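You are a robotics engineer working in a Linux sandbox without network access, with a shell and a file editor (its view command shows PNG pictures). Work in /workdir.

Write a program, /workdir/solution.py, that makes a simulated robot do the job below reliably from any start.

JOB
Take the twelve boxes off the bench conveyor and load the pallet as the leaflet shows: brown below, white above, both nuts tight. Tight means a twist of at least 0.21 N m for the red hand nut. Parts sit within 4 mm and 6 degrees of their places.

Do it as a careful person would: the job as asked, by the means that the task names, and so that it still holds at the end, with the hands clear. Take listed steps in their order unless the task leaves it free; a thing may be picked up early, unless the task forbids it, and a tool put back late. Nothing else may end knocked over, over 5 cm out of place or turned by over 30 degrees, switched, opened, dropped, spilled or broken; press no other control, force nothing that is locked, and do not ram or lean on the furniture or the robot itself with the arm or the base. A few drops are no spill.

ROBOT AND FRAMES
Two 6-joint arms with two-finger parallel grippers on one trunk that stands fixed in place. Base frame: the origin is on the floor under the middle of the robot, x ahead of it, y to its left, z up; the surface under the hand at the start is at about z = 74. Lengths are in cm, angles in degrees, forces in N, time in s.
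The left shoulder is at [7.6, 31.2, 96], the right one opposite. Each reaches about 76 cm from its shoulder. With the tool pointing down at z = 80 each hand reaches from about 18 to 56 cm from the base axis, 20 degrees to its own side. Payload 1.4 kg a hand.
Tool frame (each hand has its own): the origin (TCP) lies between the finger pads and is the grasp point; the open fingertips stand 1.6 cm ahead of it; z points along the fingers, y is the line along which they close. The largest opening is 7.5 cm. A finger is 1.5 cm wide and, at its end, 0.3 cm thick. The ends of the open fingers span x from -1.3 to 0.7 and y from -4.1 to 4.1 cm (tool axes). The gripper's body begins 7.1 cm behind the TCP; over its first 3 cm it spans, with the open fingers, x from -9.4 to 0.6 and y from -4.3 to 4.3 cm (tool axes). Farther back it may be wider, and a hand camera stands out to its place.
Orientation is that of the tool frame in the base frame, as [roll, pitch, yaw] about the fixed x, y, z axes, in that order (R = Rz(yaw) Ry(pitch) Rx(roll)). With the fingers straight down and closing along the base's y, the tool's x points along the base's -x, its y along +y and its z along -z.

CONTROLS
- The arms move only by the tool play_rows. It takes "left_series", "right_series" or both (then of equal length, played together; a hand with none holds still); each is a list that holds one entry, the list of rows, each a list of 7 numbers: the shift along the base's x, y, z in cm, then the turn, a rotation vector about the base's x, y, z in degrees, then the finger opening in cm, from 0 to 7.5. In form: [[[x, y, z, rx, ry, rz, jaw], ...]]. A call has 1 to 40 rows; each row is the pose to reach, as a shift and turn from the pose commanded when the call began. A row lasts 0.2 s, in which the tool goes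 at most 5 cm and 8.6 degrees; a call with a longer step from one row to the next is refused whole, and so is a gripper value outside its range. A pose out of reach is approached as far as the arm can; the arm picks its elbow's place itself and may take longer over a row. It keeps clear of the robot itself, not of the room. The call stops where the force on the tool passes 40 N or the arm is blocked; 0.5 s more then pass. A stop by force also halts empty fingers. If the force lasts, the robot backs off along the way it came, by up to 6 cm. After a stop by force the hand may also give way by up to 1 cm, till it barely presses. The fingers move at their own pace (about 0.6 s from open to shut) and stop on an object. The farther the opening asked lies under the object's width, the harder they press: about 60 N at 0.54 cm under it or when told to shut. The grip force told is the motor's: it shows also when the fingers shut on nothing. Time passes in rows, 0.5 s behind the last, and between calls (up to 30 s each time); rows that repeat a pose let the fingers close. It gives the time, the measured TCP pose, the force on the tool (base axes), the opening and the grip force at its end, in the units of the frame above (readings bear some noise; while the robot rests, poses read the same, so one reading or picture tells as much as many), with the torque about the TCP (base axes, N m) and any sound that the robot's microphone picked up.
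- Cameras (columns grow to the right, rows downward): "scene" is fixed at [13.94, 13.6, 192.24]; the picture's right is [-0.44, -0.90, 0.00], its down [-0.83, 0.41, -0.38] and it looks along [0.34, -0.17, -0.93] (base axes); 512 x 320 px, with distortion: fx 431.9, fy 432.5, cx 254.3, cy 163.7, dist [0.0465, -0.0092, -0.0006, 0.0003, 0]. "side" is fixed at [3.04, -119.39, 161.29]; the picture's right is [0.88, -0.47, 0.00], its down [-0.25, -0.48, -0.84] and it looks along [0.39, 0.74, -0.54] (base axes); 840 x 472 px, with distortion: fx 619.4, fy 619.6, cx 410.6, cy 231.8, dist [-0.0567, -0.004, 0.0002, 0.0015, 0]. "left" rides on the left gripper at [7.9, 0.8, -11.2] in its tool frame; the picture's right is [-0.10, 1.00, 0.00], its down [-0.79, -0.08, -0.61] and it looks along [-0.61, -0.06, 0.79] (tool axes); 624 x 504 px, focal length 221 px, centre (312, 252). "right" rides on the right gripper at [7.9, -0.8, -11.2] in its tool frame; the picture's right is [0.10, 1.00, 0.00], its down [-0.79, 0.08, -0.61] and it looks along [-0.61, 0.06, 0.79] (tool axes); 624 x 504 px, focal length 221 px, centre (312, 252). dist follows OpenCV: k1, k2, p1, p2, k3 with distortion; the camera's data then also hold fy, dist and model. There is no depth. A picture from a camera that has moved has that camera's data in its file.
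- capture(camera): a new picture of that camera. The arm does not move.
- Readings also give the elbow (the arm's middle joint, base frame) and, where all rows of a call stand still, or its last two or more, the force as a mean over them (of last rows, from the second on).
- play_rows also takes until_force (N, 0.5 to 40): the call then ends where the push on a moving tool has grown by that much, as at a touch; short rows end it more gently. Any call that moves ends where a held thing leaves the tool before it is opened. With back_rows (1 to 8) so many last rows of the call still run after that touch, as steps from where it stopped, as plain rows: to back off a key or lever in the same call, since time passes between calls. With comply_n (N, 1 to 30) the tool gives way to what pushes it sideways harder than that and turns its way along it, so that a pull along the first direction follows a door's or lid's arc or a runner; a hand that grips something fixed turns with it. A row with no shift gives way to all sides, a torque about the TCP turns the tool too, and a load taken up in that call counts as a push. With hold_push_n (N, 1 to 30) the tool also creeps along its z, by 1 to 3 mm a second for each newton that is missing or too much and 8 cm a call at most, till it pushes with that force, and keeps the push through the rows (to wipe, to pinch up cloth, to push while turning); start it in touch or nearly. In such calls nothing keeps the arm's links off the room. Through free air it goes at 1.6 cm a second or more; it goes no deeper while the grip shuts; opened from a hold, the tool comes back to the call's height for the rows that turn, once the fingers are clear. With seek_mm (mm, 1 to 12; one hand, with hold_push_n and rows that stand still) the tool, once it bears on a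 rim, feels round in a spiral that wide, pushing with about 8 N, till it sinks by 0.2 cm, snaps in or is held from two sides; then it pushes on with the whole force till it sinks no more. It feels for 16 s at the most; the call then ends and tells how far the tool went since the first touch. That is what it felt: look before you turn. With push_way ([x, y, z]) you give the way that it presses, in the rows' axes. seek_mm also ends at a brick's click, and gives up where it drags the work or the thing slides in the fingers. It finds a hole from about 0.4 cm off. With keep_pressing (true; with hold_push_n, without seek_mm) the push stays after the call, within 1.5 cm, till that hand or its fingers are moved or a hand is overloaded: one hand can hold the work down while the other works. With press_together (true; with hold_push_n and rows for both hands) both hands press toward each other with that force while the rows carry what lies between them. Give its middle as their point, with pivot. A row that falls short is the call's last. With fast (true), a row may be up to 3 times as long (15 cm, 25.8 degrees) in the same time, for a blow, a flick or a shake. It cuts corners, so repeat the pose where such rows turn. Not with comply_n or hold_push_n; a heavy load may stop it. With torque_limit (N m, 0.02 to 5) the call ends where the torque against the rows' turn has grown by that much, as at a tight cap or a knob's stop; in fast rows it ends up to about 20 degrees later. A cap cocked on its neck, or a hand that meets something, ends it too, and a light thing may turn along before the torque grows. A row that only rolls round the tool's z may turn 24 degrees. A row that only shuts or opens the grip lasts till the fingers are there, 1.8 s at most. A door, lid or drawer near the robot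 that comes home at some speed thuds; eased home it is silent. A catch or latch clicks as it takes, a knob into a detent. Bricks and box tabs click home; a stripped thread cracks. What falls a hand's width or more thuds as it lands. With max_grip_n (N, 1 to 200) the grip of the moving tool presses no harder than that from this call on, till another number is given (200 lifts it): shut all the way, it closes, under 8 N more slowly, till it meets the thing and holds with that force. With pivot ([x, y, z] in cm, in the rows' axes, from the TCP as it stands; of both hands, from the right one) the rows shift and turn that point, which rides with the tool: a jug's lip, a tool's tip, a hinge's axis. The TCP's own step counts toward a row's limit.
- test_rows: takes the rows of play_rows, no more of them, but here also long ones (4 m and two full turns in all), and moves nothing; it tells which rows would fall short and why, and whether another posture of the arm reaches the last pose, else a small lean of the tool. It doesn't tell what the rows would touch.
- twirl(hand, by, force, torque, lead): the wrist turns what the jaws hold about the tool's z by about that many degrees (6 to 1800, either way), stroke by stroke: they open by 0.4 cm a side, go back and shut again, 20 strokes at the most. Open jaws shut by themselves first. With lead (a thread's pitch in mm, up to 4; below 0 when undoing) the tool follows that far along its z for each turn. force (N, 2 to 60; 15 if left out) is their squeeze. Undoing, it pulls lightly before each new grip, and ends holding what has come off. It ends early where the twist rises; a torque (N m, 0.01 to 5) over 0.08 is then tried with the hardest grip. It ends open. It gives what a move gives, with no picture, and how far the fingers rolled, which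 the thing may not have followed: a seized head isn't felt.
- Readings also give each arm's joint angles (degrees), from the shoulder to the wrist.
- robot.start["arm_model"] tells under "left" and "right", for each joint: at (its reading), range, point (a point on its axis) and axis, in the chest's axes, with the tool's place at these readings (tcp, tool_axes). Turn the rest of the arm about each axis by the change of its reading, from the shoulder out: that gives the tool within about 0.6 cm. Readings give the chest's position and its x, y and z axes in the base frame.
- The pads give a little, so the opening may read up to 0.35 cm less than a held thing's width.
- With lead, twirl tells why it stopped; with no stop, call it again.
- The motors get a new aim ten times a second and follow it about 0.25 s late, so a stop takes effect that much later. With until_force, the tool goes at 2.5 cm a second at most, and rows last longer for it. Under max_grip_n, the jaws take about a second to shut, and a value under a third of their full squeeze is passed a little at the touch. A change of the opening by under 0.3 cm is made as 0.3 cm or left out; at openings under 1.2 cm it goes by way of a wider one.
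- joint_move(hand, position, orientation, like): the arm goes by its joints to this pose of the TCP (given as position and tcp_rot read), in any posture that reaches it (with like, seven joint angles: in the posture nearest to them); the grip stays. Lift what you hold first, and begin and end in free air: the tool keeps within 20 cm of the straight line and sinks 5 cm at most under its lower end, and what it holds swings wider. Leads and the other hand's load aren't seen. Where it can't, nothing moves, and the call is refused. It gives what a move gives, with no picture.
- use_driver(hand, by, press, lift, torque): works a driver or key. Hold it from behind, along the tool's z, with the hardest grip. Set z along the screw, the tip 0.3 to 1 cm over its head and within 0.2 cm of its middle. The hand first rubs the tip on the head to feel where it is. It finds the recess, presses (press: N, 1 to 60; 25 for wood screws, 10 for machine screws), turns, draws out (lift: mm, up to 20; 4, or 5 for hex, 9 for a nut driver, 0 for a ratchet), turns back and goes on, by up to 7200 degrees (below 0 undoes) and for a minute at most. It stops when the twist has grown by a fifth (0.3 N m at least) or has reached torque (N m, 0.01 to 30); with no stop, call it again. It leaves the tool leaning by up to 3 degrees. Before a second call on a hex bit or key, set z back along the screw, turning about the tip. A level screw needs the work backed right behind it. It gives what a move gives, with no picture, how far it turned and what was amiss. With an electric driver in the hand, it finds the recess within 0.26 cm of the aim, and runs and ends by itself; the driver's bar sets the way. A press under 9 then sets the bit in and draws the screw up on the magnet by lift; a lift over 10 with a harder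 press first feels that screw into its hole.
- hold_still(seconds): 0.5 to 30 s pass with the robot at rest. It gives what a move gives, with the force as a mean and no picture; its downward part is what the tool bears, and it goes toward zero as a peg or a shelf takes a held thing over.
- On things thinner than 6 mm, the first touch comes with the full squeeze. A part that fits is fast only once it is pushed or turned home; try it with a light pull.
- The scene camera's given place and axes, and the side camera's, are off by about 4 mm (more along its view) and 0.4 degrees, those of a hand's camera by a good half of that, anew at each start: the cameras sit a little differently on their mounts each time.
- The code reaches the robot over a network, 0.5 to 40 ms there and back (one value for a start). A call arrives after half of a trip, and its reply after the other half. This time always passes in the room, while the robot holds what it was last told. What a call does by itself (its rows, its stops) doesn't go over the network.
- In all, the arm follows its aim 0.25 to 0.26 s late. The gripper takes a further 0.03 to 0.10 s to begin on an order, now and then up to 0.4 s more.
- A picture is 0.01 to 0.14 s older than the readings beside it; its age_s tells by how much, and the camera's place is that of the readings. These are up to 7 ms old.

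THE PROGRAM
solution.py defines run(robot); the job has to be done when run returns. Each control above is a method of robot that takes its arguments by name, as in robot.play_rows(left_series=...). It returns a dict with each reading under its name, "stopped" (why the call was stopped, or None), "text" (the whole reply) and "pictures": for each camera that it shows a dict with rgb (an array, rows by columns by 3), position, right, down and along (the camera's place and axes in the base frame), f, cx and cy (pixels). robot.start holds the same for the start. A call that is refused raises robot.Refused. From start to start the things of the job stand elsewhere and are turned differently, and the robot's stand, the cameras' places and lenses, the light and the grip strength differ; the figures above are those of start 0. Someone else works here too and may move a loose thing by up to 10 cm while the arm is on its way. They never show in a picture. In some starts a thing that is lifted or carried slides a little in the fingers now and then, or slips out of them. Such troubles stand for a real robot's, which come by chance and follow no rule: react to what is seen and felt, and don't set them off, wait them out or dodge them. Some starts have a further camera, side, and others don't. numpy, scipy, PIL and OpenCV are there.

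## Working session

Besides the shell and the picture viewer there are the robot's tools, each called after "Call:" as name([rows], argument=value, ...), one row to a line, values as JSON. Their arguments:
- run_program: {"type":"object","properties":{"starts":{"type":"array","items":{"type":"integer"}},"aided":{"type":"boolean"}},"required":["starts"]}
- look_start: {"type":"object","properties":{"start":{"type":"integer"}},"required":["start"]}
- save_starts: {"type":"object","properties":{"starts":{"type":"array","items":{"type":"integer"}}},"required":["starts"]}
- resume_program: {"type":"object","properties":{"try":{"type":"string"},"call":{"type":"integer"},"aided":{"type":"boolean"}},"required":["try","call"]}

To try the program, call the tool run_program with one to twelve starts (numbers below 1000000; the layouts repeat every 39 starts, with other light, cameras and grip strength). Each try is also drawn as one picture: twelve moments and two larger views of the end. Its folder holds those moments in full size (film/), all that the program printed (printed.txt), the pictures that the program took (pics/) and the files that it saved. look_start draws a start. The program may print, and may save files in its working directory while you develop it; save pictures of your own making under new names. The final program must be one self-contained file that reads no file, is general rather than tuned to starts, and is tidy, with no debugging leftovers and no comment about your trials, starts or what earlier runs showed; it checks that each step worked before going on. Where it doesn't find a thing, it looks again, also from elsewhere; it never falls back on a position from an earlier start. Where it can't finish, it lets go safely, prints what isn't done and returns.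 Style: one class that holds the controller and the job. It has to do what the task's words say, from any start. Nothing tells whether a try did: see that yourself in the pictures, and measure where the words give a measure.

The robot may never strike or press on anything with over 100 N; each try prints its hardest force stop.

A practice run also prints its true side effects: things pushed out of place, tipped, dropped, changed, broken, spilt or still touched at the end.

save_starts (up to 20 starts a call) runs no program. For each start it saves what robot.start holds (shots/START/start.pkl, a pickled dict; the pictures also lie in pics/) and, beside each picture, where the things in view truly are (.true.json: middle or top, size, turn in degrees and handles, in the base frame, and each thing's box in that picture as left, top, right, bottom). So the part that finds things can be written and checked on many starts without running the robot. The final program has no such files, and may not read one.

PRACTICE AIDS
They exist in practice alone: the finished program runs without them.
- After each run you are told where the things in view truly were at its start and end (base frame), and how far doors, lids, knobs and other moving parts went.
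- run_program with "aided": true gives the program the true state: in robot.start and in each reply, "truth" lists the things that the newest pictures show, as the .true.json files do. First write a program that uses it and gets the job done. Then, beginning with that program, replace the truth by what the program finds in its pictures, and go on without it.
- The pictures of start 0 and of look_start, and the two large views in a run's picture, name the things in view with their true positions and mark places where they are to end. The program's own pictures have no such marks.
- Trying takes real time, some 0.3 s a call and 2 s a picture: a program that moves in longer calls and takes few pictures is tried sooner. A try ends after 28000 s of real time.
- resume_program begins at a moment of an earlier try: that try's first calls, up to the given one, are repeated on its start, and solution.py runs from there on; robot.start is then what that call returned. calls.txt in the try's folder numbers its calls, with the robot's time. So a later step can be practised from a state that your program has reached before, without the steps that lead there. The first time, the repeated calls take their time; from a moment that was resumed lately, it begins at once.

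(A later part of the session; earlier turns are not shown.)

```bash
cd /workdir/src; cat p4_model.py p5_move.py
```

```text
# ------------------------------------------------------------------------------------- controller

BOXES = [f"{colour} box {k}" for colour in ("brown", "white") for k in range(1, 7)]
POSTS, NUTS = [f"post {k}" for k in range(1, 5)], ["nut 1", "nut 2"]
MOVABLE = ["pallet", "plate", "lid"] + NUTS + BOXES + POSTS
# Standard deviations of a pose: shift along, and turn about, the axes of what it rests on.
FOUND = (0.6, 0.6, 0.03, 0.15, 0.15, 4)
SET_DOWN = (0.3, 0.3, 0.1, 1.5, 1.5, 3)
JOSTLED = (0.1, 0.1, 0, 0, 0, 0.4)
IN_GRIP = (0.25, 0.06, 0.25, 0.6, 2.5, 0.6)
SLID = (0.4, 0.06, 0.4, 2.5, 5, 0.5)
STRAYED = (0.8, 0.8, 0.3, 4, 4, 7)
HAULED = (1.2, 1.2, 0, 0, 0, 6)
JOINT_ERRORS = {"offset": (0.5, 0.7, 0.7, 3.5, 3, 3), "sag": (0, 0.5, 0.7, 2.5, 1.2, 0), "play": 0}

POOR, FAIR, CLEAR, GOOD = 0.22, 0.35, 0.48, 0.58    # grades of how well a part fits a picture
HOVER = 3.6    # how far above a grip the hand stops to look
DETOUR = 12    # the cost of an extra move, in the units of strain
PINCH = 0.8    # the fingers' ends hold a part about this far ahead of the TCP
TILTS = np.arange(-56, 33, 8)    # of the tool about its closing line; below 0 the camera is underneath
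GRIP_FORCE = {"brown": 30, "white": 30, "post": 40, "nut": 40, "plate": 200, "lid": 200, "pallet": 40}
EASY_REACH = 56    # a pallet whose sockets lie farther ahead is drawn up for loading
TRIM_LIMIT = np.array([5, 5, 5, 15, 15, 8])    # how far each soft joint may be aimed past its goal
# Where each hand's camera looks, as seen from the post rack: the first two to calibrate, all to search.
LOOKOUTS = {"right": [(12, -6, 3), (10, -22, 3), (4, -40, 0), (26, -42, 0), (0, 0, 3)],
            "left": [(10, 10, 6), (8, 22, 8), (26, 28, 8), (14, 44, 3)]}
CUBE_TURNS = pose(Rotation.create_group("O").as_matrix().round())


def kind_of(name):
    return name.split()[0]


def backed(tools, distance):
    """Tool poses drawn upward without a step along the closing line."""
    up = (0, 0, 1) - tools[..., :3, 1] * tools[..., 2, 1, None]
    return pose(p=distance * up / norm(up, axis=-1, keepdims=True)) @ tools


def pitched(tools, angle):
    """Tool poses leant along the closing line, about the fingertips."""
    tips = tools @ shift(z=FINGER[0][0])
    turn = angle * np.cross(tools[..., :3, 1], (0, 0, 1))
    return moved(tips, np.concatenate([0 * turn, turn], -1)) @ shift(z=-FINGER[0][0])


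def symmetries(kind):
    """The turns after which a part fills the same place."""
    turns = spin(z=np.arange(0, 360, {"post": 90, "nut": 15}.get(kind, 180)))
    if kind in ("post", "nut"):
        return np.vstack([turns, shift(z=SIZE[kind][2]) @ spin(x=180) @ turns])
    return turns


class PalletLoader:
    """The model of the bench, the control of the arms, and the job."""

    def __init__(self, robot):
        self.robot = robot
        self.random = np.random.default_rng(0)
        self.parts = []                     # things whose place is known
        self.parent, self.local = {}, {}    # every frame's pose in its parent frame
        self.error = {}                     # joint errors: constant, from gravity, and from play
        self.slot, self.covariance = {}, np.zeros((0, 0))
        self.joints, self.reading, self.opening = {}, {}, {}
        self.stowed = []                    # parts that have been loaded and checked
        self.home = None                    # where the pallet was found
        self.backdrop = None                # the first scene picture, blank where loose parts stood
        self.misses = Counter()             # how often each part was not recognized where it was expected
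        for hand in SIDE:
            self.put(hand + " base", np.eye(4), (2.5, 2.5, 1.2, 0.5, 0.9, 0.5))
            self.parent[hand] = hand + " base"
            for source, spread in JOINT_ERRORS.items():
                self.error[hand, source] = np.zeros(6)
                self.doubt((hand, source), spread)
            # Whatever the errors, in mid-workspace the fingertips lie close to where they are read.
            self.joints[hand] = np.array([-15 * SIDE[hand], 35, 85, 60, 0, 0])
            self.local[hand] = forward(hand, self.joints[hand])
            rows = solve(twist_basis(self.world(hand)), self.leverage(hand))[:3]
            linked = rows @ self.covariance
            self.covariance -= linked.T @ solve(linked @ rows.T + 0.6 ** 2 * np.eye(3), linked)
        self.take_reply(robot.start, SIDE)
        self.command, self.jaw = dict(self.reading), dict.fromkeys(SIDE, FULL_OPENING)
        self.trim = {hand: np.zeros(6) for hand in SIDE}

    # ---- the model: frames with uncertain poses

    def world(self, name):
        return np.eye(4) if name is None else self.world(self.parent[name]) @ self.local[name]

    def put(self, name, T, spread, parent=None):
        """Take a frame to be at T from now on, fixed to its parent."""
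        self.parent[name], self.local[name] = parent, inverse(self.world(parent)) @ T
        self.doubt(name, spread, afresh=True)
        if kind_of(name) in MESHES and name not in self.parts:
            self.parts.append(name)

    def forget(self, name):
        """Take a part to be missing; its last pose is kept as a hint for the search."""
        self.put(name, self.world(name), STRAYED)
        self.parts.remove(name)

    def doubt(self, name, spread, afresh=False):
        """Add to the uncertainty of a frame or of a set of joint errors."""
        if name not in self.slot:
            self.slot[name] = slice(len(self.covariance), len(self.covariance) + 6)
            self.covariance = np.pad(self.covariance, (0, 6))
        slot = self.slot[name]
        if afresh:
            self.covariance[slot] = self.covariance[:, slot] = 0
        axes = np.kron(np.eye(2), self.local.get(name, np.eye(4))[:3, :3])
        self.covariance[slot, slot] += axes.T * np.square(spread) @ axes

    def leverage(self, name):
        """Motion of a frame about the origin per unit of each of the filter's unknowns."""
        if name is None:
            return np.zeros((6, len(self.covariance)))
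        result, T = self.leverage(self.parent[name]), self.world(name)
        if name in SIDE:
            by_joint = twist_basis(pose(p=T[:3, 3])) @ jacobian(name, self.joints[name])
            result[:, self.slot[name, "offset"]] = result[:, self.slot[name, "play"]] = by_joint
            result[:, self.slot[name, "sag"]] = by_joint * gravity_load(name, self.joints[name])
        else:
            result[:, self.slot[name]] = twist_basis(T)
        return result

    def correct(self, change):
        for name, slot in self.slot.items():
            if name in self.error:
                self.error[name] = self.error[name] + change[slot]
            else:
                self.local[name] = self.local[name] @ moved(np.eye(4), change[slot])
        for hand in SIDE:
            self.local[hand] = forward(hand, self.posture(hand))

    def joint_error(self, hand, joints):
        sag = self.error[hand, "sag"] * gravity_load(hand, joints)
        return self.error[hand, "offset"] + self.error[hand, "play"] + sag

    def posture(self, hand):
        """The true joint angles."""
        return self.joints[hand] + self.joint_error(hand, self.joints[hand])

    def take_reply(self, reply, hands_moved):
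        for hand, side in SIDE.items():
            turn = Rotation.from_euler("xyz", reply[hand + "_tcp_rot"], degrees=True)
            self.reading[hand] = pose(turn.as_matrix(), reply[hand + "_position"])
            self.joints[hand] = backward(hand, self.reading[hand])
            if np.isnan(self.joints[hand]).any():
                a = reply[hand + "_joint angles"]
                self.joints[hand] = np.array([-side * a[0], a[1], a[3], a[4], side * (a[5] - 90), -side * a[6]])
            self.opening[hand] = reply[hand + "_opening"]
            if hand in hands_moved:
                slot = self.slot[hand, "play"]
                self.error[hand, "play"] = 0.8 * self.error[hand, "play"]
                self.covariance[slot] *= 0.8
                self.covariance[:, slot] *= 0.8
                self.doubt((hand, "play"), (0.09, 0.05, 0.05, 0.15, 0.15, 0.15))
            self.local[hand] = forward(hand, self.posture(hand))

    def rides_on(self, name, frame):
        return name is not None and (name == frame or self.rides_on(self.parent[name], frame))

    def load(self, hand):
        """What the hand holds, or None."""
        return next((name for name in self.parts if self.parent[name] == hand), None)

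    def solids(self, without=(), extra=()):
        """Blocks to keep clear of, as clearance takes them; extra is a list of (kind, pose)."""
        things = [(kind_of(name), self.world(name)) for name in self.parts
                  if not any(self.rides_on(name, other) for other in without)]
        blocks = []
        for kind, T in things + [("trunk", np.eye(4))] + list(extra):
            into = inverse(T).astype(np.float32)
            for x, y, a, b, low, high in SOLIDS[kind]:
                middle, size = np.float32([[x, y, (low + high) / 2], [a, b, high - low]])[..., None]
                blocks.append((into[:3, :3], into[:3, 3:] - middle, size / 2))
        return blocks

    def ground(self, places, without=()):
        """Height of the uppermost broad surface at each place (x, y)."""
        height = np.full(len(places), BENCH_TOP)
        for name in self.parts:
            T = self.world(name)
            if kind_of(name) not in ("leaflet", "nut", "post") and T[2, 2] > 0.98 and not any(self.rides_on(name, n) for n in (*without, *SIDE)):
                _, _, a, b, _, top = SOLIDS[kind_of(name)][0]
                over = (np.abs((places - T[:2, 3]) @ T[:2, :2]) < (a / 2, b / 2)).all(1)
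                height[over] = np.maximum(height[over], T[2, 3] + top)
        return height

    # ---- seeing

    def snap(self, camera):
        """A new picture, undistorted, with a mask of where the robot is not in the way."""
        picture = self.robot.capture(camera=camera)["pictures"][camera]
        focal = np.array([picture["f"], picture.get("fy", picture["f"])])
        centre = np.array([picture["cx"], picture["cy"]]) - 0.5
        rgb = np.asarray(picture["rgb"], np.uint8)
        if np.any(picture.get("dist", 0)):
            matrix = np.vstack([np.c_[np.diag(focal), centre], (0, 0, 1)])
            rgb = cv2.undistort(rgb, matrix, np.array(picture["dist"], float))
        frame = camera + " camera"
        if frame not in self.local:
            u, _, v = np.linalg.svd(np.c_[picture["right"], picture["down"], picture["along"]])
            spread, parent = ((0.2, 0.3), camera) if camera in SIDE else ((0.6, 0.4), None)
            self.put(frame, pose(u @ v, picture["position"]), np.repeat(spread, 3), parent)
        if camera in SIDE:
            rgb = rgb[:int(centre[1] + 0.36 * focal[1]) // 2 * 2]    # below this is the gripper's body
        view = Record(frame=frame, eye=self.world(frame), rgb=neutralized(rgb), focal=focal, centre=centre)
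        view.clear = self.robot_mask(view) == 0
        drawing = self.draw(view)
        ids = drawing.ids[::2, ::2] * view.clear
        if ids.any():    # the exposure varies: make the picture as bright as the model
            view.rgb *= np.median(drawing.colours.sum(1)[ids[ids > 0]] / (view.rgb[ids > 0].sum(1) + 1))
        return view

    def robot_mask(self, view):
        mask = np.zeros(view.rgb.shape[:2], np.uint8)
        for hand in SIDE:
            T, half = self.world(hand), self.opening[hand] / 2
            if self.parent[view.frame] == hand:
                hulls = [[(x, side * y, z) for z, back, t in FINGER for x in (back, 0.78) for y in (half, half + t)]
                         for side in (-1, 1)]
                hulls = [hull[k:k + 8] for hull in hulls for k in range(0, len(hull) - 4, 4)]
                for hull in hulls + [rectangle(-4.3, 0, 10.2, 2 * half + 4.8, -5.9)]:
                    pixels = project(view, carry(T, np.array(hull))).astype(np.int32)
                    cv2.fillConvexPoly(mask, cv2.convexHull(pixels), 1)
            else:
                middles, radii = self.arm_spheres(hand, self.posture(hand), self.opening[hand])
                depths = carry(inverse(view.eye), middles)[:, 2]
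                for pixel, radius, depth in zip(project(view, middles).astype(int).tolist(), radii, depths):
                    if depth > 5:
                        cv2.circle(mask, pixel, int((radius + 0.7) / depth * view.focal[0]), 1, -1)
        return cv2.dilate(mask, np.ones((11, 11)), borderValue=1)

    def draw(self, view):
        view.eye = self.world(view.frame)
        meshes = MESHES if self.parent[view.frame] in SIDE else FAR_MESHES
        return render(view, [(meshes[kind_of(name)], self.world(name)) for name in self.parts])

    def align(self, view):
        """Where a camera's direction is very uncertain, get it roughly right from the picture as a whole."""
        basis = twist_basis(self.world(view.frame))
        rows = solve(basis, self.leverage(view.frame))
        spread = rows @ self.covariance @ rows.T
        if np.trace(spread[3:, 3:]) > 2 ** 2:
            drawing = self.draw(view)
            edges = edge_points(view, drawing)
            if len(edges.uv) > 100:
                motion = align_pictures(view, paint(view, drawing, 200), edges, spread, self.random)
                matrix = basis.T @ edges.slope.T @ edges.slope @ basis / (len(edges.uv) * 1.5 ** 2)
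                gain = self.covariance @ rows.T @ solve(np.eye(6) + matrix @ spread, matrix)
                self.correct(gain @ motion)
                self.covariance = self.covariance - gain @ rows @ self.covariance

    def track(self, view):
        """Correct the model by a picture. Tells how well each part in view fits where the model has it."""
        self.align(view)
        prior, change = self.covariance, np.zeros(len(self.covariance))
        for reach in (12, 5, 3):
            drawing = self.draw(view)
            edges, drawn = edge_points(view, drawing), paint(view, drawing, 10 + 4 * reach)
            count = np.bincount(edges.owner, minlength=len(self.parts))
            step, covariance, verdicts, view.support = -change, prior, {}, 0
            view.fit = {}  # DEV
            if count.sum() == 0:
                break
            match_edges(view, drawn, edges, reach)
            for number in sorted(np.flatnonzero(count >= 6), key=lambda k: (self.parts[k] == "conveyor", -count[k])):
                name, own, surfaces = self.parts[number], edges.owner == number, drawing.owner == number
                if name in ("bench", "leaflet"):
                    continue
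                basis = twist_basis(self.world(name))
                rows = solve(basis, self.leverage(name) - self.leverage(view.frame))
                looseness = np.repeat((0.15, 0.4) if name == "conveyor" else (0.025, 0.12), 3)
                expected, spread = rows @ step, rows @ covariance @ rows.T + np.diag(looseness ** 2)
< truncated lines 277-329 >
..., ((1, 1), (1, 1), (0, 0)))
        slopes = gradients(view.rgb, 0.8) * view.clear[..., None]
        return [np.ascontiguousarray(layers, np.float32) for layers in (colours, *np.dsplit(slopes, 2))]

    def candidates(self, view, name, poses, spread):
        """The few poses that fit a part best to a picture, found by varying the given ones."""
        faces, size = body(kind_of(name)), np.array(SIZE.get(kind_of(name), (0, 0, 0)))
        maps, solids = self.search_maps(view, name, faces[0][1]), self.solids([name, "bench"])
        middle, core = np.vstack([faces[0][0], faces[1][0]]).mean(0), max(size.min() / 2 - 0.8, 0)
        lively = cv2.GaussianBlur(norm(np.dstack(maps[1:]), axis=2), (0, 0), 8) ** 0.3
        promise = sample(cv2.blur(maps[0].max(2), (5, 5)) * lively, project(view, carry(poses, middle[None])))[:, 0]
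        poses = poses[np.argsort(-promise * self.random.uniform(0.4, 1, len(poses)))[:6000]]
        for stride in (2, 1.4, 1, 0.5) * (3 if spread == STRAYED else 1) + (0.25, 0):
            centred = poses @ pose(p=middle)
            scores = resemblance(view, faces[:2] if name in NUTS else faces, poses, *maps)
            scores *= clearance(centred[:, None, :3, 3], core, solids) > 0
            # Keep the best of each neighbourhood, so that one spot does not crowd out the others.
            order, marks = np.argsort(-scores), np.c_[centred[:, :3, 3], np.abs(poses[:, :3, :3]) @ size / 2]
            best = order[np.sort(np.unique(marks[order] // 1.5, axis=0, return_index=True)[1])[:20]]
            steps = stride * np.array(spread) * self.random.normal(size=(50, len(best), 6))
            poses = np.vstack([poses[best], *(moved(centred[best], steps) @ pose(p=-middle))])
        view.scores = scores[best[:3]]  # DEV
        apart = norm(marks[best, None] - marks[best], axis=2) > 1
        worthy = scores[best] > max(0.22, 0.75 * scores.max())
        return [poses[k] for k in range(len(best)) if worthy[k] and apart[k, :k].all()][:4]

    def remembered(self):
        return [part.copy() for part in (self.parts, self.parent, self.local, self.error, self.slot, self.covariance)]

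    def recall(self, memory):
        self.parts, self.parent, self.local, self.error, self.slot, self.covariance = [part.copy() for part in memory]

    def best_fit(self, view, name, poses, spread, parent=None):
        """Try a part in several poses, and enter it where it fits a picture best. Tells how well."""
        before = self.remembered()
        best = Record(support=-np.inf, fit=0, memory=before)
        for T in poses:
            self.put(name, T, spread, parent)
            if name in BOXES and not parent:
                self.doubt(name, (0, 0, 0.08, 1, 1, 0))    # it may sit on a rail
            if name == "rack":
                for fixture, place in FURNITURE.items():
                    self.put(fixture, T @ shift(*place), (0.2, 0.2, 0.02, 0.05, 0.05, 0.2), name)
                for post, slot in zip(POSTS, RACK_SLOTS):
                    self.put(post, T @ shift(*slot, 0.45), (0.04, 0.04, 0.04, 0.5, 0.5, 2), name)
            verdicts = self.track(view)
            if self.parent[view.frame] is None:    # from afar a nut or a post shows too few edges to judge by
                verdicts = dict.fromkeys(NUTS + POSTS, GOOD) | verdicts
            fit = min(verdicts.get(part, 0) for part in [name] + POSTS * (name == "rack"))
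            if fit > FAIR and view.support > best.support:
                best = Record(support=view.support, fit=fit, memory=self.remembered())
            self.recall(before)
            if best.fit >= GOOD and T[2, 2] > 0.7:
                break
        self.recall(best.memory)
        return best.fit

    def search(self, view, name):
        """Search a picture for a part, and enter it in the model if it is there. Tells how well it fits."""
        bench = self.world("bench"), *BENCH_SIZE
        if name not in self.local:
            region = (self.world("conveyor"), *BELT_SIZE) if name in BOXES else bench
            poses = self.scattered(name, (shift(40), 70, 140) if name == "rack" else region)
            poses = [T @ spin(z=180 * (T[0, 0] < 0)) for T in self.candidates(view, name, poses, FOUND)]
            return self.best_fit(view, name, poses, FOUND)
        # It has been seen before: it may have been shifted, or have fallen on a side, or lean on something.
        fit, last = 0, self.world(name)
        nearby, falls = (pose(p=last[:3, 3]), 24, 24), 3 if name in BOXES + POSTS else 1
        lying = spin(x=[0, 90, 0], y=[0, 0, 90])[:falls]
        leaning = spin(*self.random.normal(0, 7 * falls, (2, 300, 1))) @ lying
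        rounds = [(nearby, pose(levelled(last)[None, :3, :3]), FOUND),
                  (nearby if name in self.parts else bench, lying, FOUND), (nearby, leaning.reshape(-1, 4, 4), STRAYED)]
        for region, attitudes, spread in rounds:
            poses = [self.world(name)] * (name in self.parts or name == "pallet")
            for T in self.candidates(view, name, self.scattered(name, region, attitudes), spread):
                poses.append(nearest(T @ symmetries(kind_of(name)), last))
                if name in BOXES and T[2, 2] < 0.7:    # only tape and label tell its top from its bottom
                    poses.append(T @ shift(z=BOX[2]) @ spin(x=180))
            fit = self.best_fit(view, name, poses, spread) or fit
            say('    round', name, len(poses), view.scores, fit, self.world(name)[:3, 2:].T.ravel())  # DEV
            if fit >= GOOD:
                break
        return fit

    # ---- moving

    def reach_for(self, hand, tools):
        """True joint angles for true tool poses, and the strain of those postures."""
        joints = backward(hand, inverse(self.world(hand + " base")) @ tools)
        return joints, np.maximum(strain(joints), strain(joints - self.error[hand, "offset"]))

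    def nearly(self, hand, tool):
        """The posture for a tool pose; if need be, with the tool leant a little about the fingertips."""
        for lean in range(13):
            x, y = lean * circle(0, 0, 1, 0)[:12 if lean else 1, :2].T
            tips = moved(tool @ shift(z=FINGER[0][0]), np.c_[np.zeros((len(x), 3)), x, y, 0 * x])
            joints, effort = self.reach_for(hand, tips @ shift(z=-FINGER[0][0]))
            if np.isfinite(effort.min()):
                return joints[effort.argmin()]
        raise RuntimeError(f"a pose is out of the {hand} arm's reach")

    def tool_at(self, hand, joints):
        return self.world(hand + " base") @ forward(hand, joints)

    def arm_spheres(self, hand, joints, opening):
        base, spheres = self.world(hand + " base"), gripper_spheres(hand, opening)
        tool, links = arm_links(hand, joints)
        middles = np.concatenate([carry(base @ tool, spheres[:, :3]), carry(base, links)], -2)
        return middles, np.r_[spheres[:, 3], np.full(links.shape[-2], 5)]

    def gaps(self, hand, joints, opening, solids):
        """Clearance of the arm, and of what it holds, in each posture."""
        gaps, name = clearance(*self.arm_spheres(hand, joints, opening), solids), self.load(hand)
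        if name:
            hull = carry(self.tool_at(hand, joints) @ self.local[name], hull_points(kind_of(name)))
            gaps = np.minimum(gaps, clearance(hull, 0, solids))
        return gaps

    def route(self, hand, goal, opening):
        """Postures on a short and roomy way to a tool pose, and the clearance at each."""
        def length(a, b):
            return norm((a - b) * (0.9, 0.8, 0.6, 0.4, 0.3, 0.22), axis=-1)

        def toll(gap):
            return 1 + 60 * np.exp(-gap.clip(-2) / 0.7)

        solids = self.solids(without=[hand])
        ends = np.array([self.posture(hand), self.nearly(hand, goal)])
        for count in (40, 200):
            # Waypoints: above each end, and with the arm raised somewhere between them.
            rise = self.random.uniform(1.3, 4.2, (count, 1, 1)) ** 2
            away = rise * self.random.normal((0, 0, 1), (0.3, 0.3, 0), (count, 2, 3))
            away[:3] = vector(0, 0, [[3], [7], [12]])
            above, _ = self.reach_for(hand, pose(p=away) @ self.tool_at(hand, ends))
            between = ends[0] + self.random.uniform(-0.2, 1.2, (count, 1)).clip(0, 1) * (ends[1] - ends[0])
            between += self.random.uniform((-6, -40, -20, -20, -8, -8), (6, 0, 25, 10, 8, 8), (count, 6))
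            nodes = np.vstack([above.reshape(-1, 6), between])
            nodes = np.vstack([ends, nodes[np.isfinite(strain(nodes - self.error[hand, "offset"]))]])
            room = self.gaps(hand, nodes, opening, solids)
            tolls, stretches = toll(room), {}
            cost = length(nodes[:, None], nodes) * (1.2 + (tolls[:, None] + tolls) / 6) + tolls[:, None] + tolls
            cost[0, 1] = 1e-3
            while True:    # stretches are only examined once they lie on the cheapest way
                previous, way = dijkstra(cost, indices=0, return_predecessors=True)[1], [1]
                while way[0]:
                    way.insert(0, previous[way[0]])
                legs = list(zip(way, way[1:]))
                if all(leg in stretches for leg in legs):
                    break
                for a, b in set(legs) - set(stretches):
                    path = np.linspace(nodes[a], nodes[b], int(length(nodes[a], nodes[b]) / 1.3) + 3)
                    stretches[a, b] = np.c_[path, self.gaps(hand, path, opening, solids)][1:]
                    cost[a, b] = 4 + length(nodes[a], nodes[b]) * toll(stretches[a, b][:, 6]).mean()
            path = np.vstack([np.r_[ends[0], room[0]]] + [stretches[leg] for leg in legs])
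            if path[:, 6].min() > min(room[0], room[1], 0.8) - 0.3:
                return path[:, :6], path[:, 6]
        raise RuntimeError(f"the {hand} arm has no clear way")

    def play(self, hand, postures, jaw=None, hold=0, **options):
        """Take the arm through true postures, a row each, allowing for joint errors and friction."""
        if jaw is not None:
            self.jaw[hand] = min(jaw, FULL_OPENING)
        postures = np.reshape(postures, (-1, 6))
        lead = FRICTION_LAG * np.tanh(np.diff(postures, axis=0, prepend=[self.posture(hand)]) / 0.2)
        rows = [self.command[hand]]
        for aim in forward(hand, postures - self.joint_error(hand, postures) + self.trim[hand] + lead):
            step = difference(rows[-1], aim)
            count = int(max(norm(step[:3]) / 4.9, norm(step[3:]) / 8.4)) + 1
            rows += list(moved(rows[-1], np.linspace(0, step, count + 1)[1:]))
        rows = np.array(rows[1:] + rows[-1:] * hold)
        for chunk in np.array_split(rows, (len(rows) + 39) // 40):
            series = np.c_[difference(self.command[hand], chunk), np.full(len(chunk), self.jaw[hand])]
            reply = self.robot.play_rows(**{hand + "_series": [series.tolist()]}, **options)
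            self.take_reply(reply, [hand])
            self.command[hand] = self.reading[hand] if reply["stopped"] else chunk[-1]
            if reply["stopped"]:
                raise RuntimeError(f"the {hand} arm was stopped: {reply['stopped']}")
            if self.load(hand) and self.opening[hand] < EMPTY:
                raise RuntimeError(f"{self.load(hand)} has slipped out")
        return reply

    def retrim(self, hand, wanted):
        """Learn from where the free arm has come to rest; small misses are mostly chance."""
        miss = (wanted - self.posture(hand)).clip(-3, 3)
        trim = self.trim[hand] + miss * (0.3 + 0.6 * np.abs(miss).clip(0, 1))
        self.trim[hand] = trim.clip(-TRIM_LIMIT, TRIM_LIMIT)

    def travel(self, hand, goal, jaw=None):
        """Go to a tool pose round whatever is in the way; slowly where there is little room."""
        path, gaps = self.route(hand, goal, max(self.opening[hand], jaw or 0))
        tools = forward(hand, path)
        steps = difference(tools[:-1], tools[1:])
        steps = np.maximum(norm(steps[:, :3], axis=1), 0.56 * norm(steps[:, 3:], axis=1)) + 1e-6
        done = np.cumsum(steps) - steps / 2
        speed = np.minimum((1 + 0.8 * gaps[1:]).clip(1, 4.5), np.sqrt(0.5 + 2.5 * np.minimum(done, steps.sum() - done)))
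        clock = np.r_[0, np.cumsum(steps / speed)]
        ticks = np.linspace(0, clock[-1], int(clock[-1]) + 2)[1:]
        self.play(hand, np.column_stack([np.interp(ticks, clock, joint) for joint in path.T]), jaw, hold=1)
        self.retrim(hand, path[-1])

    def glide(self, hand, *goals, pace=1.0, free=True, **options):
        """Go through tool poses in straight lines, pace cm a row; free means that nothing is touched."""
        tools = [self.world(hand)]
        for goal in goals:
            step = difference(tools[-1], goal)
            count = int(max(norm(step[:3]), 0.2 * norm(step[3:])) / pace) + 1
            tools += list(moved(tools[-1], np.linspace(0, step, count + 1)[1:]))
        path = [self.nearly(hand, tool) for tool in tools[1:]]
        self.play(hand, path, **options)
        if free:
            self.retrim(hand, path[-1])

    def settle(self, hand, goal, tolerance, pace=1.0):
        """Glide to a tool pose and correct until the hand is that close to it."""
        for _ in range(5):
            self.glide(hand, goal, pace=pace)
            if norm(difference(self.world(hand), goal)[:3] * (1, 1, 0.6)) < tolerance:
                break

    def parked(self, hand):
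        return np.abs(self.posture(hand) - REST[hand]).max() < 10

    def park(self, hand):
        """Put an arm beside the trunk. A move by joints makes its commanded pose known again."""
        if not self.parked(hand):
            self.travel(hand, self.tool_at(hand, REST[hand]))
            angles = Rotation.from_matrix(self.command[hand][:3, :3]).as_euler("xyz", degrees=True)
            self.take_reply(self.robot.joint_move(hand=hand, position=self.command[hand][:3, 3].tolist(),
                                                  orientation=angles.tolist()), [hand])
            self.trim[hand] = np.zeros(6)

    def peer_at(self, hand, point):
        """Bring a hand's camera over a point, from a side that the arm finds easy, and take a picture."""
        self.park(OTHER[hand])
        aside, slant, distance = self.random.uniform((-70, 20, 25), (70, 60, 40), (600, 3)).T
        eyes = pose(p=point) @ spin(z=heading(point - SHOULDER[hand]) + aside) @ spin(y=-slant) @ shift(z=distance)
        tools = eyes @ spin(y=CAMERA_SLANT) @ DOWN @ pose(p=-CAMERA_PLACE)
        joints, cost = self.reach_for(hand, tools)
        usable = np.flatnonzero(np.isfinite(cost))
        if len(usable):
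            usable = usable[self.gaps(hand, joints[usable], FULL_OPENING, self.solids(without=[hand])) > 4]
        if not len(usable):
            raise RuntimeError(f"the {hand} camera cannot be brought there")
        self.travel(hand, tools[usable[(cost + slant / 15 + distance / 4)[usable].argmin()]], FULL_OPENING)
        return self.look(hand)
```

```bash
cd /workdir/src; sed -n 275,332p p4_model.py; cat p6_plan.py
```

```text
                looseness = np.repeat((0.15, 0.4) if name == "conveyor" else (0.025, 0.12), 3)
                expected, spread = rows @ step, rows @ covariance @ rows.T + np.diag(looseness ** 2)
                matrix, evidence, agreement = fit_motion(edges.slope[own] @ basis, edges.shifts[own],
                                                         edges.merit[own], expected, spread, reach, self.random)
                telling = ((edges.contrast[own] / 12) ** 2).clip(0.3 * (edges.beyond[own] != number), 1)
                outline = np.average(agreement, weights=telling)
                if reach > 3 or name == "conveyor":
                    outline *= 1.5
                elif self.parent[view.frame] in SIDE:
                    outline = weakest_agreement(agreement, edges.normal[own] * telling[:, None] ** 0.5)
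                colour = np.average([1, *drawing.likeness[surfaces]], weights=[8, *drawing.area[surfaces]])
                view.fit[name] = (count[number], outline, colour, edges.uv[own], agreement)  # DEV
                view.support += (agreement - 0.5).sum()
                fit = outline * (colour > 0.35 or name in ("rack", "pallet") or self.parent[name] is not None)
                if not 0 < fit < FAIR or count[number] >= 25 or agreement.mean() < 0.1:
                    verdicts[name] = fit
                if fit > FAIR:
                    gain = covariance @ rows.T @ np.linalg.inv(np.eye(6) + matrix @ spread)
                    step = step + gain @ (evidence - matrix @ expected)
                    covariance = covariance - gain @ matrix @ rows @ covariance
            self.correct(step)
            change += step
        self.covariance = (covariance + covariance.T) / 2
        load = [name for name in verdicts if self.rides_on(name, "pallet")]
        if load:    # little shows of a loaded pallet, so it is judged together with its load
            verdicts["pallet"] = np.average([verdicts[name] for name in load],
                                            weights=[count[self.parts.index(name)] for name in load])
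        return verdicts

    def scattered(self, name, region, attitudes=np.eye(4)[None], count=30000):
        """Random poses in which a part would rest in a region, given as (pose, length, width)."""
        frame, length, width = region
        x, y, yaw = self.random.uniform(-0.5, 0.5, (3, count)) * np.c_[[length, width, 360]]
        size = np.array(SIZE.get(kind_of(name), (0, 0, 0)))
        middles = pose(p=carry(frame, vector(x, y, 0))) @ spin(z=yaw) @ self.random.choice(attitudes, count)
        supports = carry(middles, self.random.uniform(-0.4, 0.4, (count, 1, 3)) * size)[:, 0]
        middles[:, 2, 3] = self.ground(supports[:, :2], [name]) + np.abs(middles[:, 2, :3]) @ size / 2
        return middles @ shift(z=-size[2] / 2)

    def search_maps(self, view, name, paint_name):
        """What resemblance needs of a picture. Like parts, and what has not changed, hardly count."""
        colour = np.array(PAINTS[paint_name])
        others = [other for other in self.parts if not self.rides_on(other, name)]
        view.eye = self.world(view.frame)
        drawing = render(view, [(MESHES[kind_of(other)], self.world(other)) for other in others])
        twins = [number for number, other in enumerate(others) if kind_of(other) == kind_of(name)]
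        fresh = view.clear & ~np.isin(drawing.owner, twins)[drawing.ids[::2, ::2]]
        lit, shaded = (likeness(view.rgb, k * colour, GLARE.get(paint_name, 0)) for k in (1, SHADE))
        if self.parent[view.frame] is None:
            lit *= (view.rgb.sum(2) / colour.sum()).clip(0, 1) ** (2 * (paint_name == "white"))
            if self.backdrop is not None:
                same = norm(cv2.GaussianBlur(view.rgb - self.backdrop, (0, 0), 1.2), axis=2) < 22
                fresh &= cv2.erode(same.astype(np.uint8), np.ones((9, 9))) == 0
        colours = np.where(fresh[..., None], np.dstack([lit, shaded]), 0.2)
        colours = np.pad(colours[1:-1, 1:-1], ((1, 1), (1, 1), (0, 0)))
        slopes = gradients(view.rgb, 0.8) * view.clear[..., None]
        return [np.ascontiguousarray(layers, np.float32) for layers in (colours, *np.dsplit(slopes, 2))]

    # ---- planning grips

    def grips(self, name):
        """Ways to grip a part as it lies: tool poses in its frame, with their widths and costs."""
        kind, T, options = kind_of(name), self.world(name), {}
        size = np.array(HANDLE.get(kind, SIZE[kind]))
        floor = SOLIDS[kind][0][5] if kind in HANDLE else 0
        upright = (T @ CUBE_TURNS)[:, 2, 2]
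        for frame in CUBE_TURNS[upright > upright.max() - 1e-6]:
            length, width, height = size @ np.abs(frame[:3, :3])
            if width > (2 if kind in HANDLE else 6):
                continue
            for yaw, along, tilt, depth in product(range(0, 90, 15 if kind == "nut" else 90),
                                                   (0, -1.2, 1.2, -2.4, 2.4, -3.5, 3.5), TILTS, (0.9, 1.7)):
                lowest = floor + 0.3 + 0.82 * np.cos(np.radians(tilt)) + 0.78 * abs(np.sin(np.radians(tilt)))
                level = max(height - depth, lowest)
                if abs(along) <= max(0, length / 2 - 1.5):
                    cost = (tilt / 25) ** 2 + (along / (0.8 if kind in HANDLE else 1.8)) ** 2 + 3 * (1.7 - depth)
                    options[frame.tobytes(), yaw, along, tilt, level] = (
                        frame, yaw, along, level - height / 2, tilt, width, cost)
        frame, yaw, along, level, tilt, width, cost = map(np.array, zip(*options.values()))
        pinch = shift(z=size[2] / 2) @ frame @ spin(z=yaw) @ shift(along, 0, level)
        return Record(tools=pinch @ spin(y=tilt) @ DOWN @ shift(z=-PINCH), width=width, cost=cost)

    def stances(self, hand, tools, raised, width, solids):
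        """Cost of working at each tool pose, coming from the raised one, and the best opening there."""
        joints, effort = self.reach_for(hand, np.stack([tools, raised]))
        cost, opening = np.full(len(tools), np.inf), np.zeros(len(tools))
        for size, slack in product(np.unique(width), (0.6, 1.3, 2.2)):
            k = np.flatnonzero(np.isfinite(effort.sum(0)) & (width == size))
            if len(k) and size + slack <= FULL_OPENING:
                gap = clearance(*self.arm_spheres(hand, joints[:, k], size + slack), solids).min(0)
                total = effort[:, k].mean(0) + 12 * np.exp(-gap / 0.3) + 8 * np.exp(-slack / 0.6)
                better = (total < cost[k]) & (gap > 0)
                cost[k[better]], opening[k[better]] = total[better], size + slack
        return cost, opening

    def pick_costs(self, hand, name, grips, T, without=()):
        """For each grip: the cost of taking the part from the pose T, and the best pitch and opening.

        A pitched tool reaches farther; the part rights itself between the fingers as they close.
        """
        kind, rows = kind_of(name), []
        solids = self.solids([name, *without], [(kind, T)] if kind in HANDLE else [])
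        for pitch in (0, -7, 7, -14, 14, -20, 20, -26, 26, -32, 32)[:11 if name in BOXES or kind in HANDLE else 3]:
            raise_by = 1.6 * abs(np.radians(pitch)) * (kind in HANDLE)
            tools = shift(z=raise_by) @ pitched(T @ grips.tools, pitch)
            width = grips.width + abs(np.radians(pitch)) * (2.5 if kind in HANDLE else 3.7)
            cost, opening = self.stances(hand, tools, backed(tools, HOVER), width, solids)
            rows.append((cost + (pitch / 7) ** 2 + 2 * (pitch != 0), opening, inverse(T) @ tools))
        cost, opening, approach = map(np.array, zip(*rows))
        best = cost.argmin(0), np.arange(cost.shape[1])
        return cost[best] + grips.cost, approach[best], opening[best]

    def place_costs(self, hand, name, grips, seat):
        """For each grip: the cost of putting the part in a seat, and the best turn of it and opening."""
        turns, extra = symmetries(kind_of(name)), 0
        if name in BOXES:    # it may go in leaning a little, lower edge first
            lean = np.repeat((0, -4, 4, -8, 8, -12, 12), len(turns))
            turns = shift(z=np.radians(np.abs(lean)) * BOX[1] / 2) @ spin(x=lean) @ np.tile(turns, (7, 1, 1))
            extra = (np.abs(lean) + (lean / 3) ** 2)[:, None]
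        tools = (self.world(seat.parent) @ seat.local @ turns[:, None] @ grips.tools).reshape(-1, 4, 4)
        cost, opening = self.stances(hand, tools, shift(z=seat.entry + 1.5) @ tools,
                                     np.tile(grips.width, len(turns)), self.solids([name]))
        cost = cost.reshape(len(turns), -1) + extra
        best = cost.argmin(0), np.arange(cost.shape[1])
        return cost[best], turns[best[0]], opening.reshape(cost.shape)[best]

    def best_move(self, name, seat, T=None, without=()):
        """The easiest way for one hand to take a part (from the pose T, if given) to a seat."""
        grips, moves = self.grips(name), []
        for hand in SIDE:
            cost, approach, opening = self.pick_costs(hand, name, grips, self.world(name) if T is None else T, without)
            k = np.flatnonzero(np.isfinite(cost))
            if seat and len(k):
                cost[k] += self.place_costs(hand, name, Record(tools=grips.tools[k], width=grips.width[k]), seat)[0]
            k = cost.argmin()
            moves.append(Record(cost=cost[k], hand=hand, name=name, seat=seat, grip=grips.tools[k],
                                width=grips.width[k], approach=approach[k], opening=opening[k]))
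        return min(moves, key=lambda move: move.cost)

    def free_spots(self, name, keep_clear=()):
        """Poses on the bench or the belt where a part could be set down as it is turned now."""
        kind, attitude = kind_of(name), pose(levelled(self.world(name))[:3, :3])
        hull = hull_points(kind)
        attitude = spin(z=-heading(attitude[:3, int(abs(attitude[2, 0]) > 0.5)])) @ attitude
        points = carry(attitude, hull)
        attitude = shift(*-points.mean(0)[:2], -points[:, 2].min()) @ attitude
        x, y, yaw = self.random.uniform(-0.5, 0.5, (3, 4000)) * np.c_[[*BENCH_SIZE, 360]]
        lanes = shift(*np.meshgrid(np.arange(-16.5, 10, 1.5), (-6.1, 6.1)), BELT).reshape(-1, 4, 4) @ spin(z=90)
        spots = np.vstack([self.world("bench") @ shift(x, y) @ spin(z=yaw), self.world("conveyor") @ lanes]) @ attitude
        points = carry(spots, hull)
        on_bench = (np.abs(carry(inverse(self.world("bench")), points)[..., :2]) < np.array(BENCH_SIZE) / 2 - 1.5)
        spots, points = spots[on_bench.all((1, 2))], points[on_bench.all((1, 2))]
        free = clearance(points + (0, 0, 1.2), 0, self.solids([name])) > 0.8
        return spots[free & (clearance(points, 0, self.solids([name, "bench", "conveyor"], keep_clear)) > 1.5)]

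    def move_aside(self, name, seat=None, keep_clear=()):
        """The easiest move of a part to a free spot, from which it can go on to the seat."""
        grips, spots = self.grips(name), self.free_spots(name, keep_clear)
        coming, going = [], []
        for hand in SIDE:
            effort = self.reach_for(hand, shift(z=HOVER) @ spots[:, None] @ grips.tools)[1]
            coming.append((effort + self.pick_costs(hand, name, grips, self.world(name))[0]).min(1))
            going.append((effort + grips.cost + (self.place_costs(hand, name, grips, seat)[0] if seat else 0)).min(1))
        bound, best = np.min(coming, 0) + np.min(going, 0), Record(cost=np.inf)
        for _ in range(10):
            k = bound.argmin()
            if bound[k] + 2 >= best.cost:
                break
            move = self.best_move(name, Record(parent=None, local=spots[k], entry=0))
            if move.cost < best.cost:
                move.cost += self.best_move(name, seat, spots[k]).cost
                best = min(best, move, key=lambda option: option.cost)
            bound[norm(spots[:, :3, 3] - spots[k, :3, 3], axis=1) < 1.4] = np.inf
        return best

    def next_move(self, names, seat):
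        """What to do next to get one of these parts into a seat: go there, go halfway, or make room."""
        def cheapest(moves):
            return min(moves, key=lambda move: move.cost)

        best = cheapest([self.best_move(name, seat) for name in names])
        if best.cost < DETOUR + 10:
            return best
        pick = cheapest([self.best_move(name, None) for name in names])
        if pick.cost + DETOUR < best.cost:
            relay = self.move_aside(pick.name, seat)
            relay.cost += DETOUR
            best = cheapest([best, relay])
        loose = [other for other in self.parts if other in BOXES + POSTS + NUTS and self.parent[other] is None]
        for name, other in product(names, loose):
            T = self.world(name)
            if other != name and pick.cost > DETOUR and norm(self.world(other)[:3, 3] - T[:3, 3]) < 14:
                if self.best_move(name, None, without=[other]).cost + DETOUR / 2 < pick.cost:
                    around = [(kind_of(name), shift(x) @ T) for x in (-9, -6, -3, 0)]
                    clearing = self.move_aside(other, keep_clear=around)
                    if np.isfinite(clearing.cost):
                        return clearing
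        if np.isinf(best.cost):
            raise RuntimeError(f"no arm can bring {names[0]} to its place")
        return best
```

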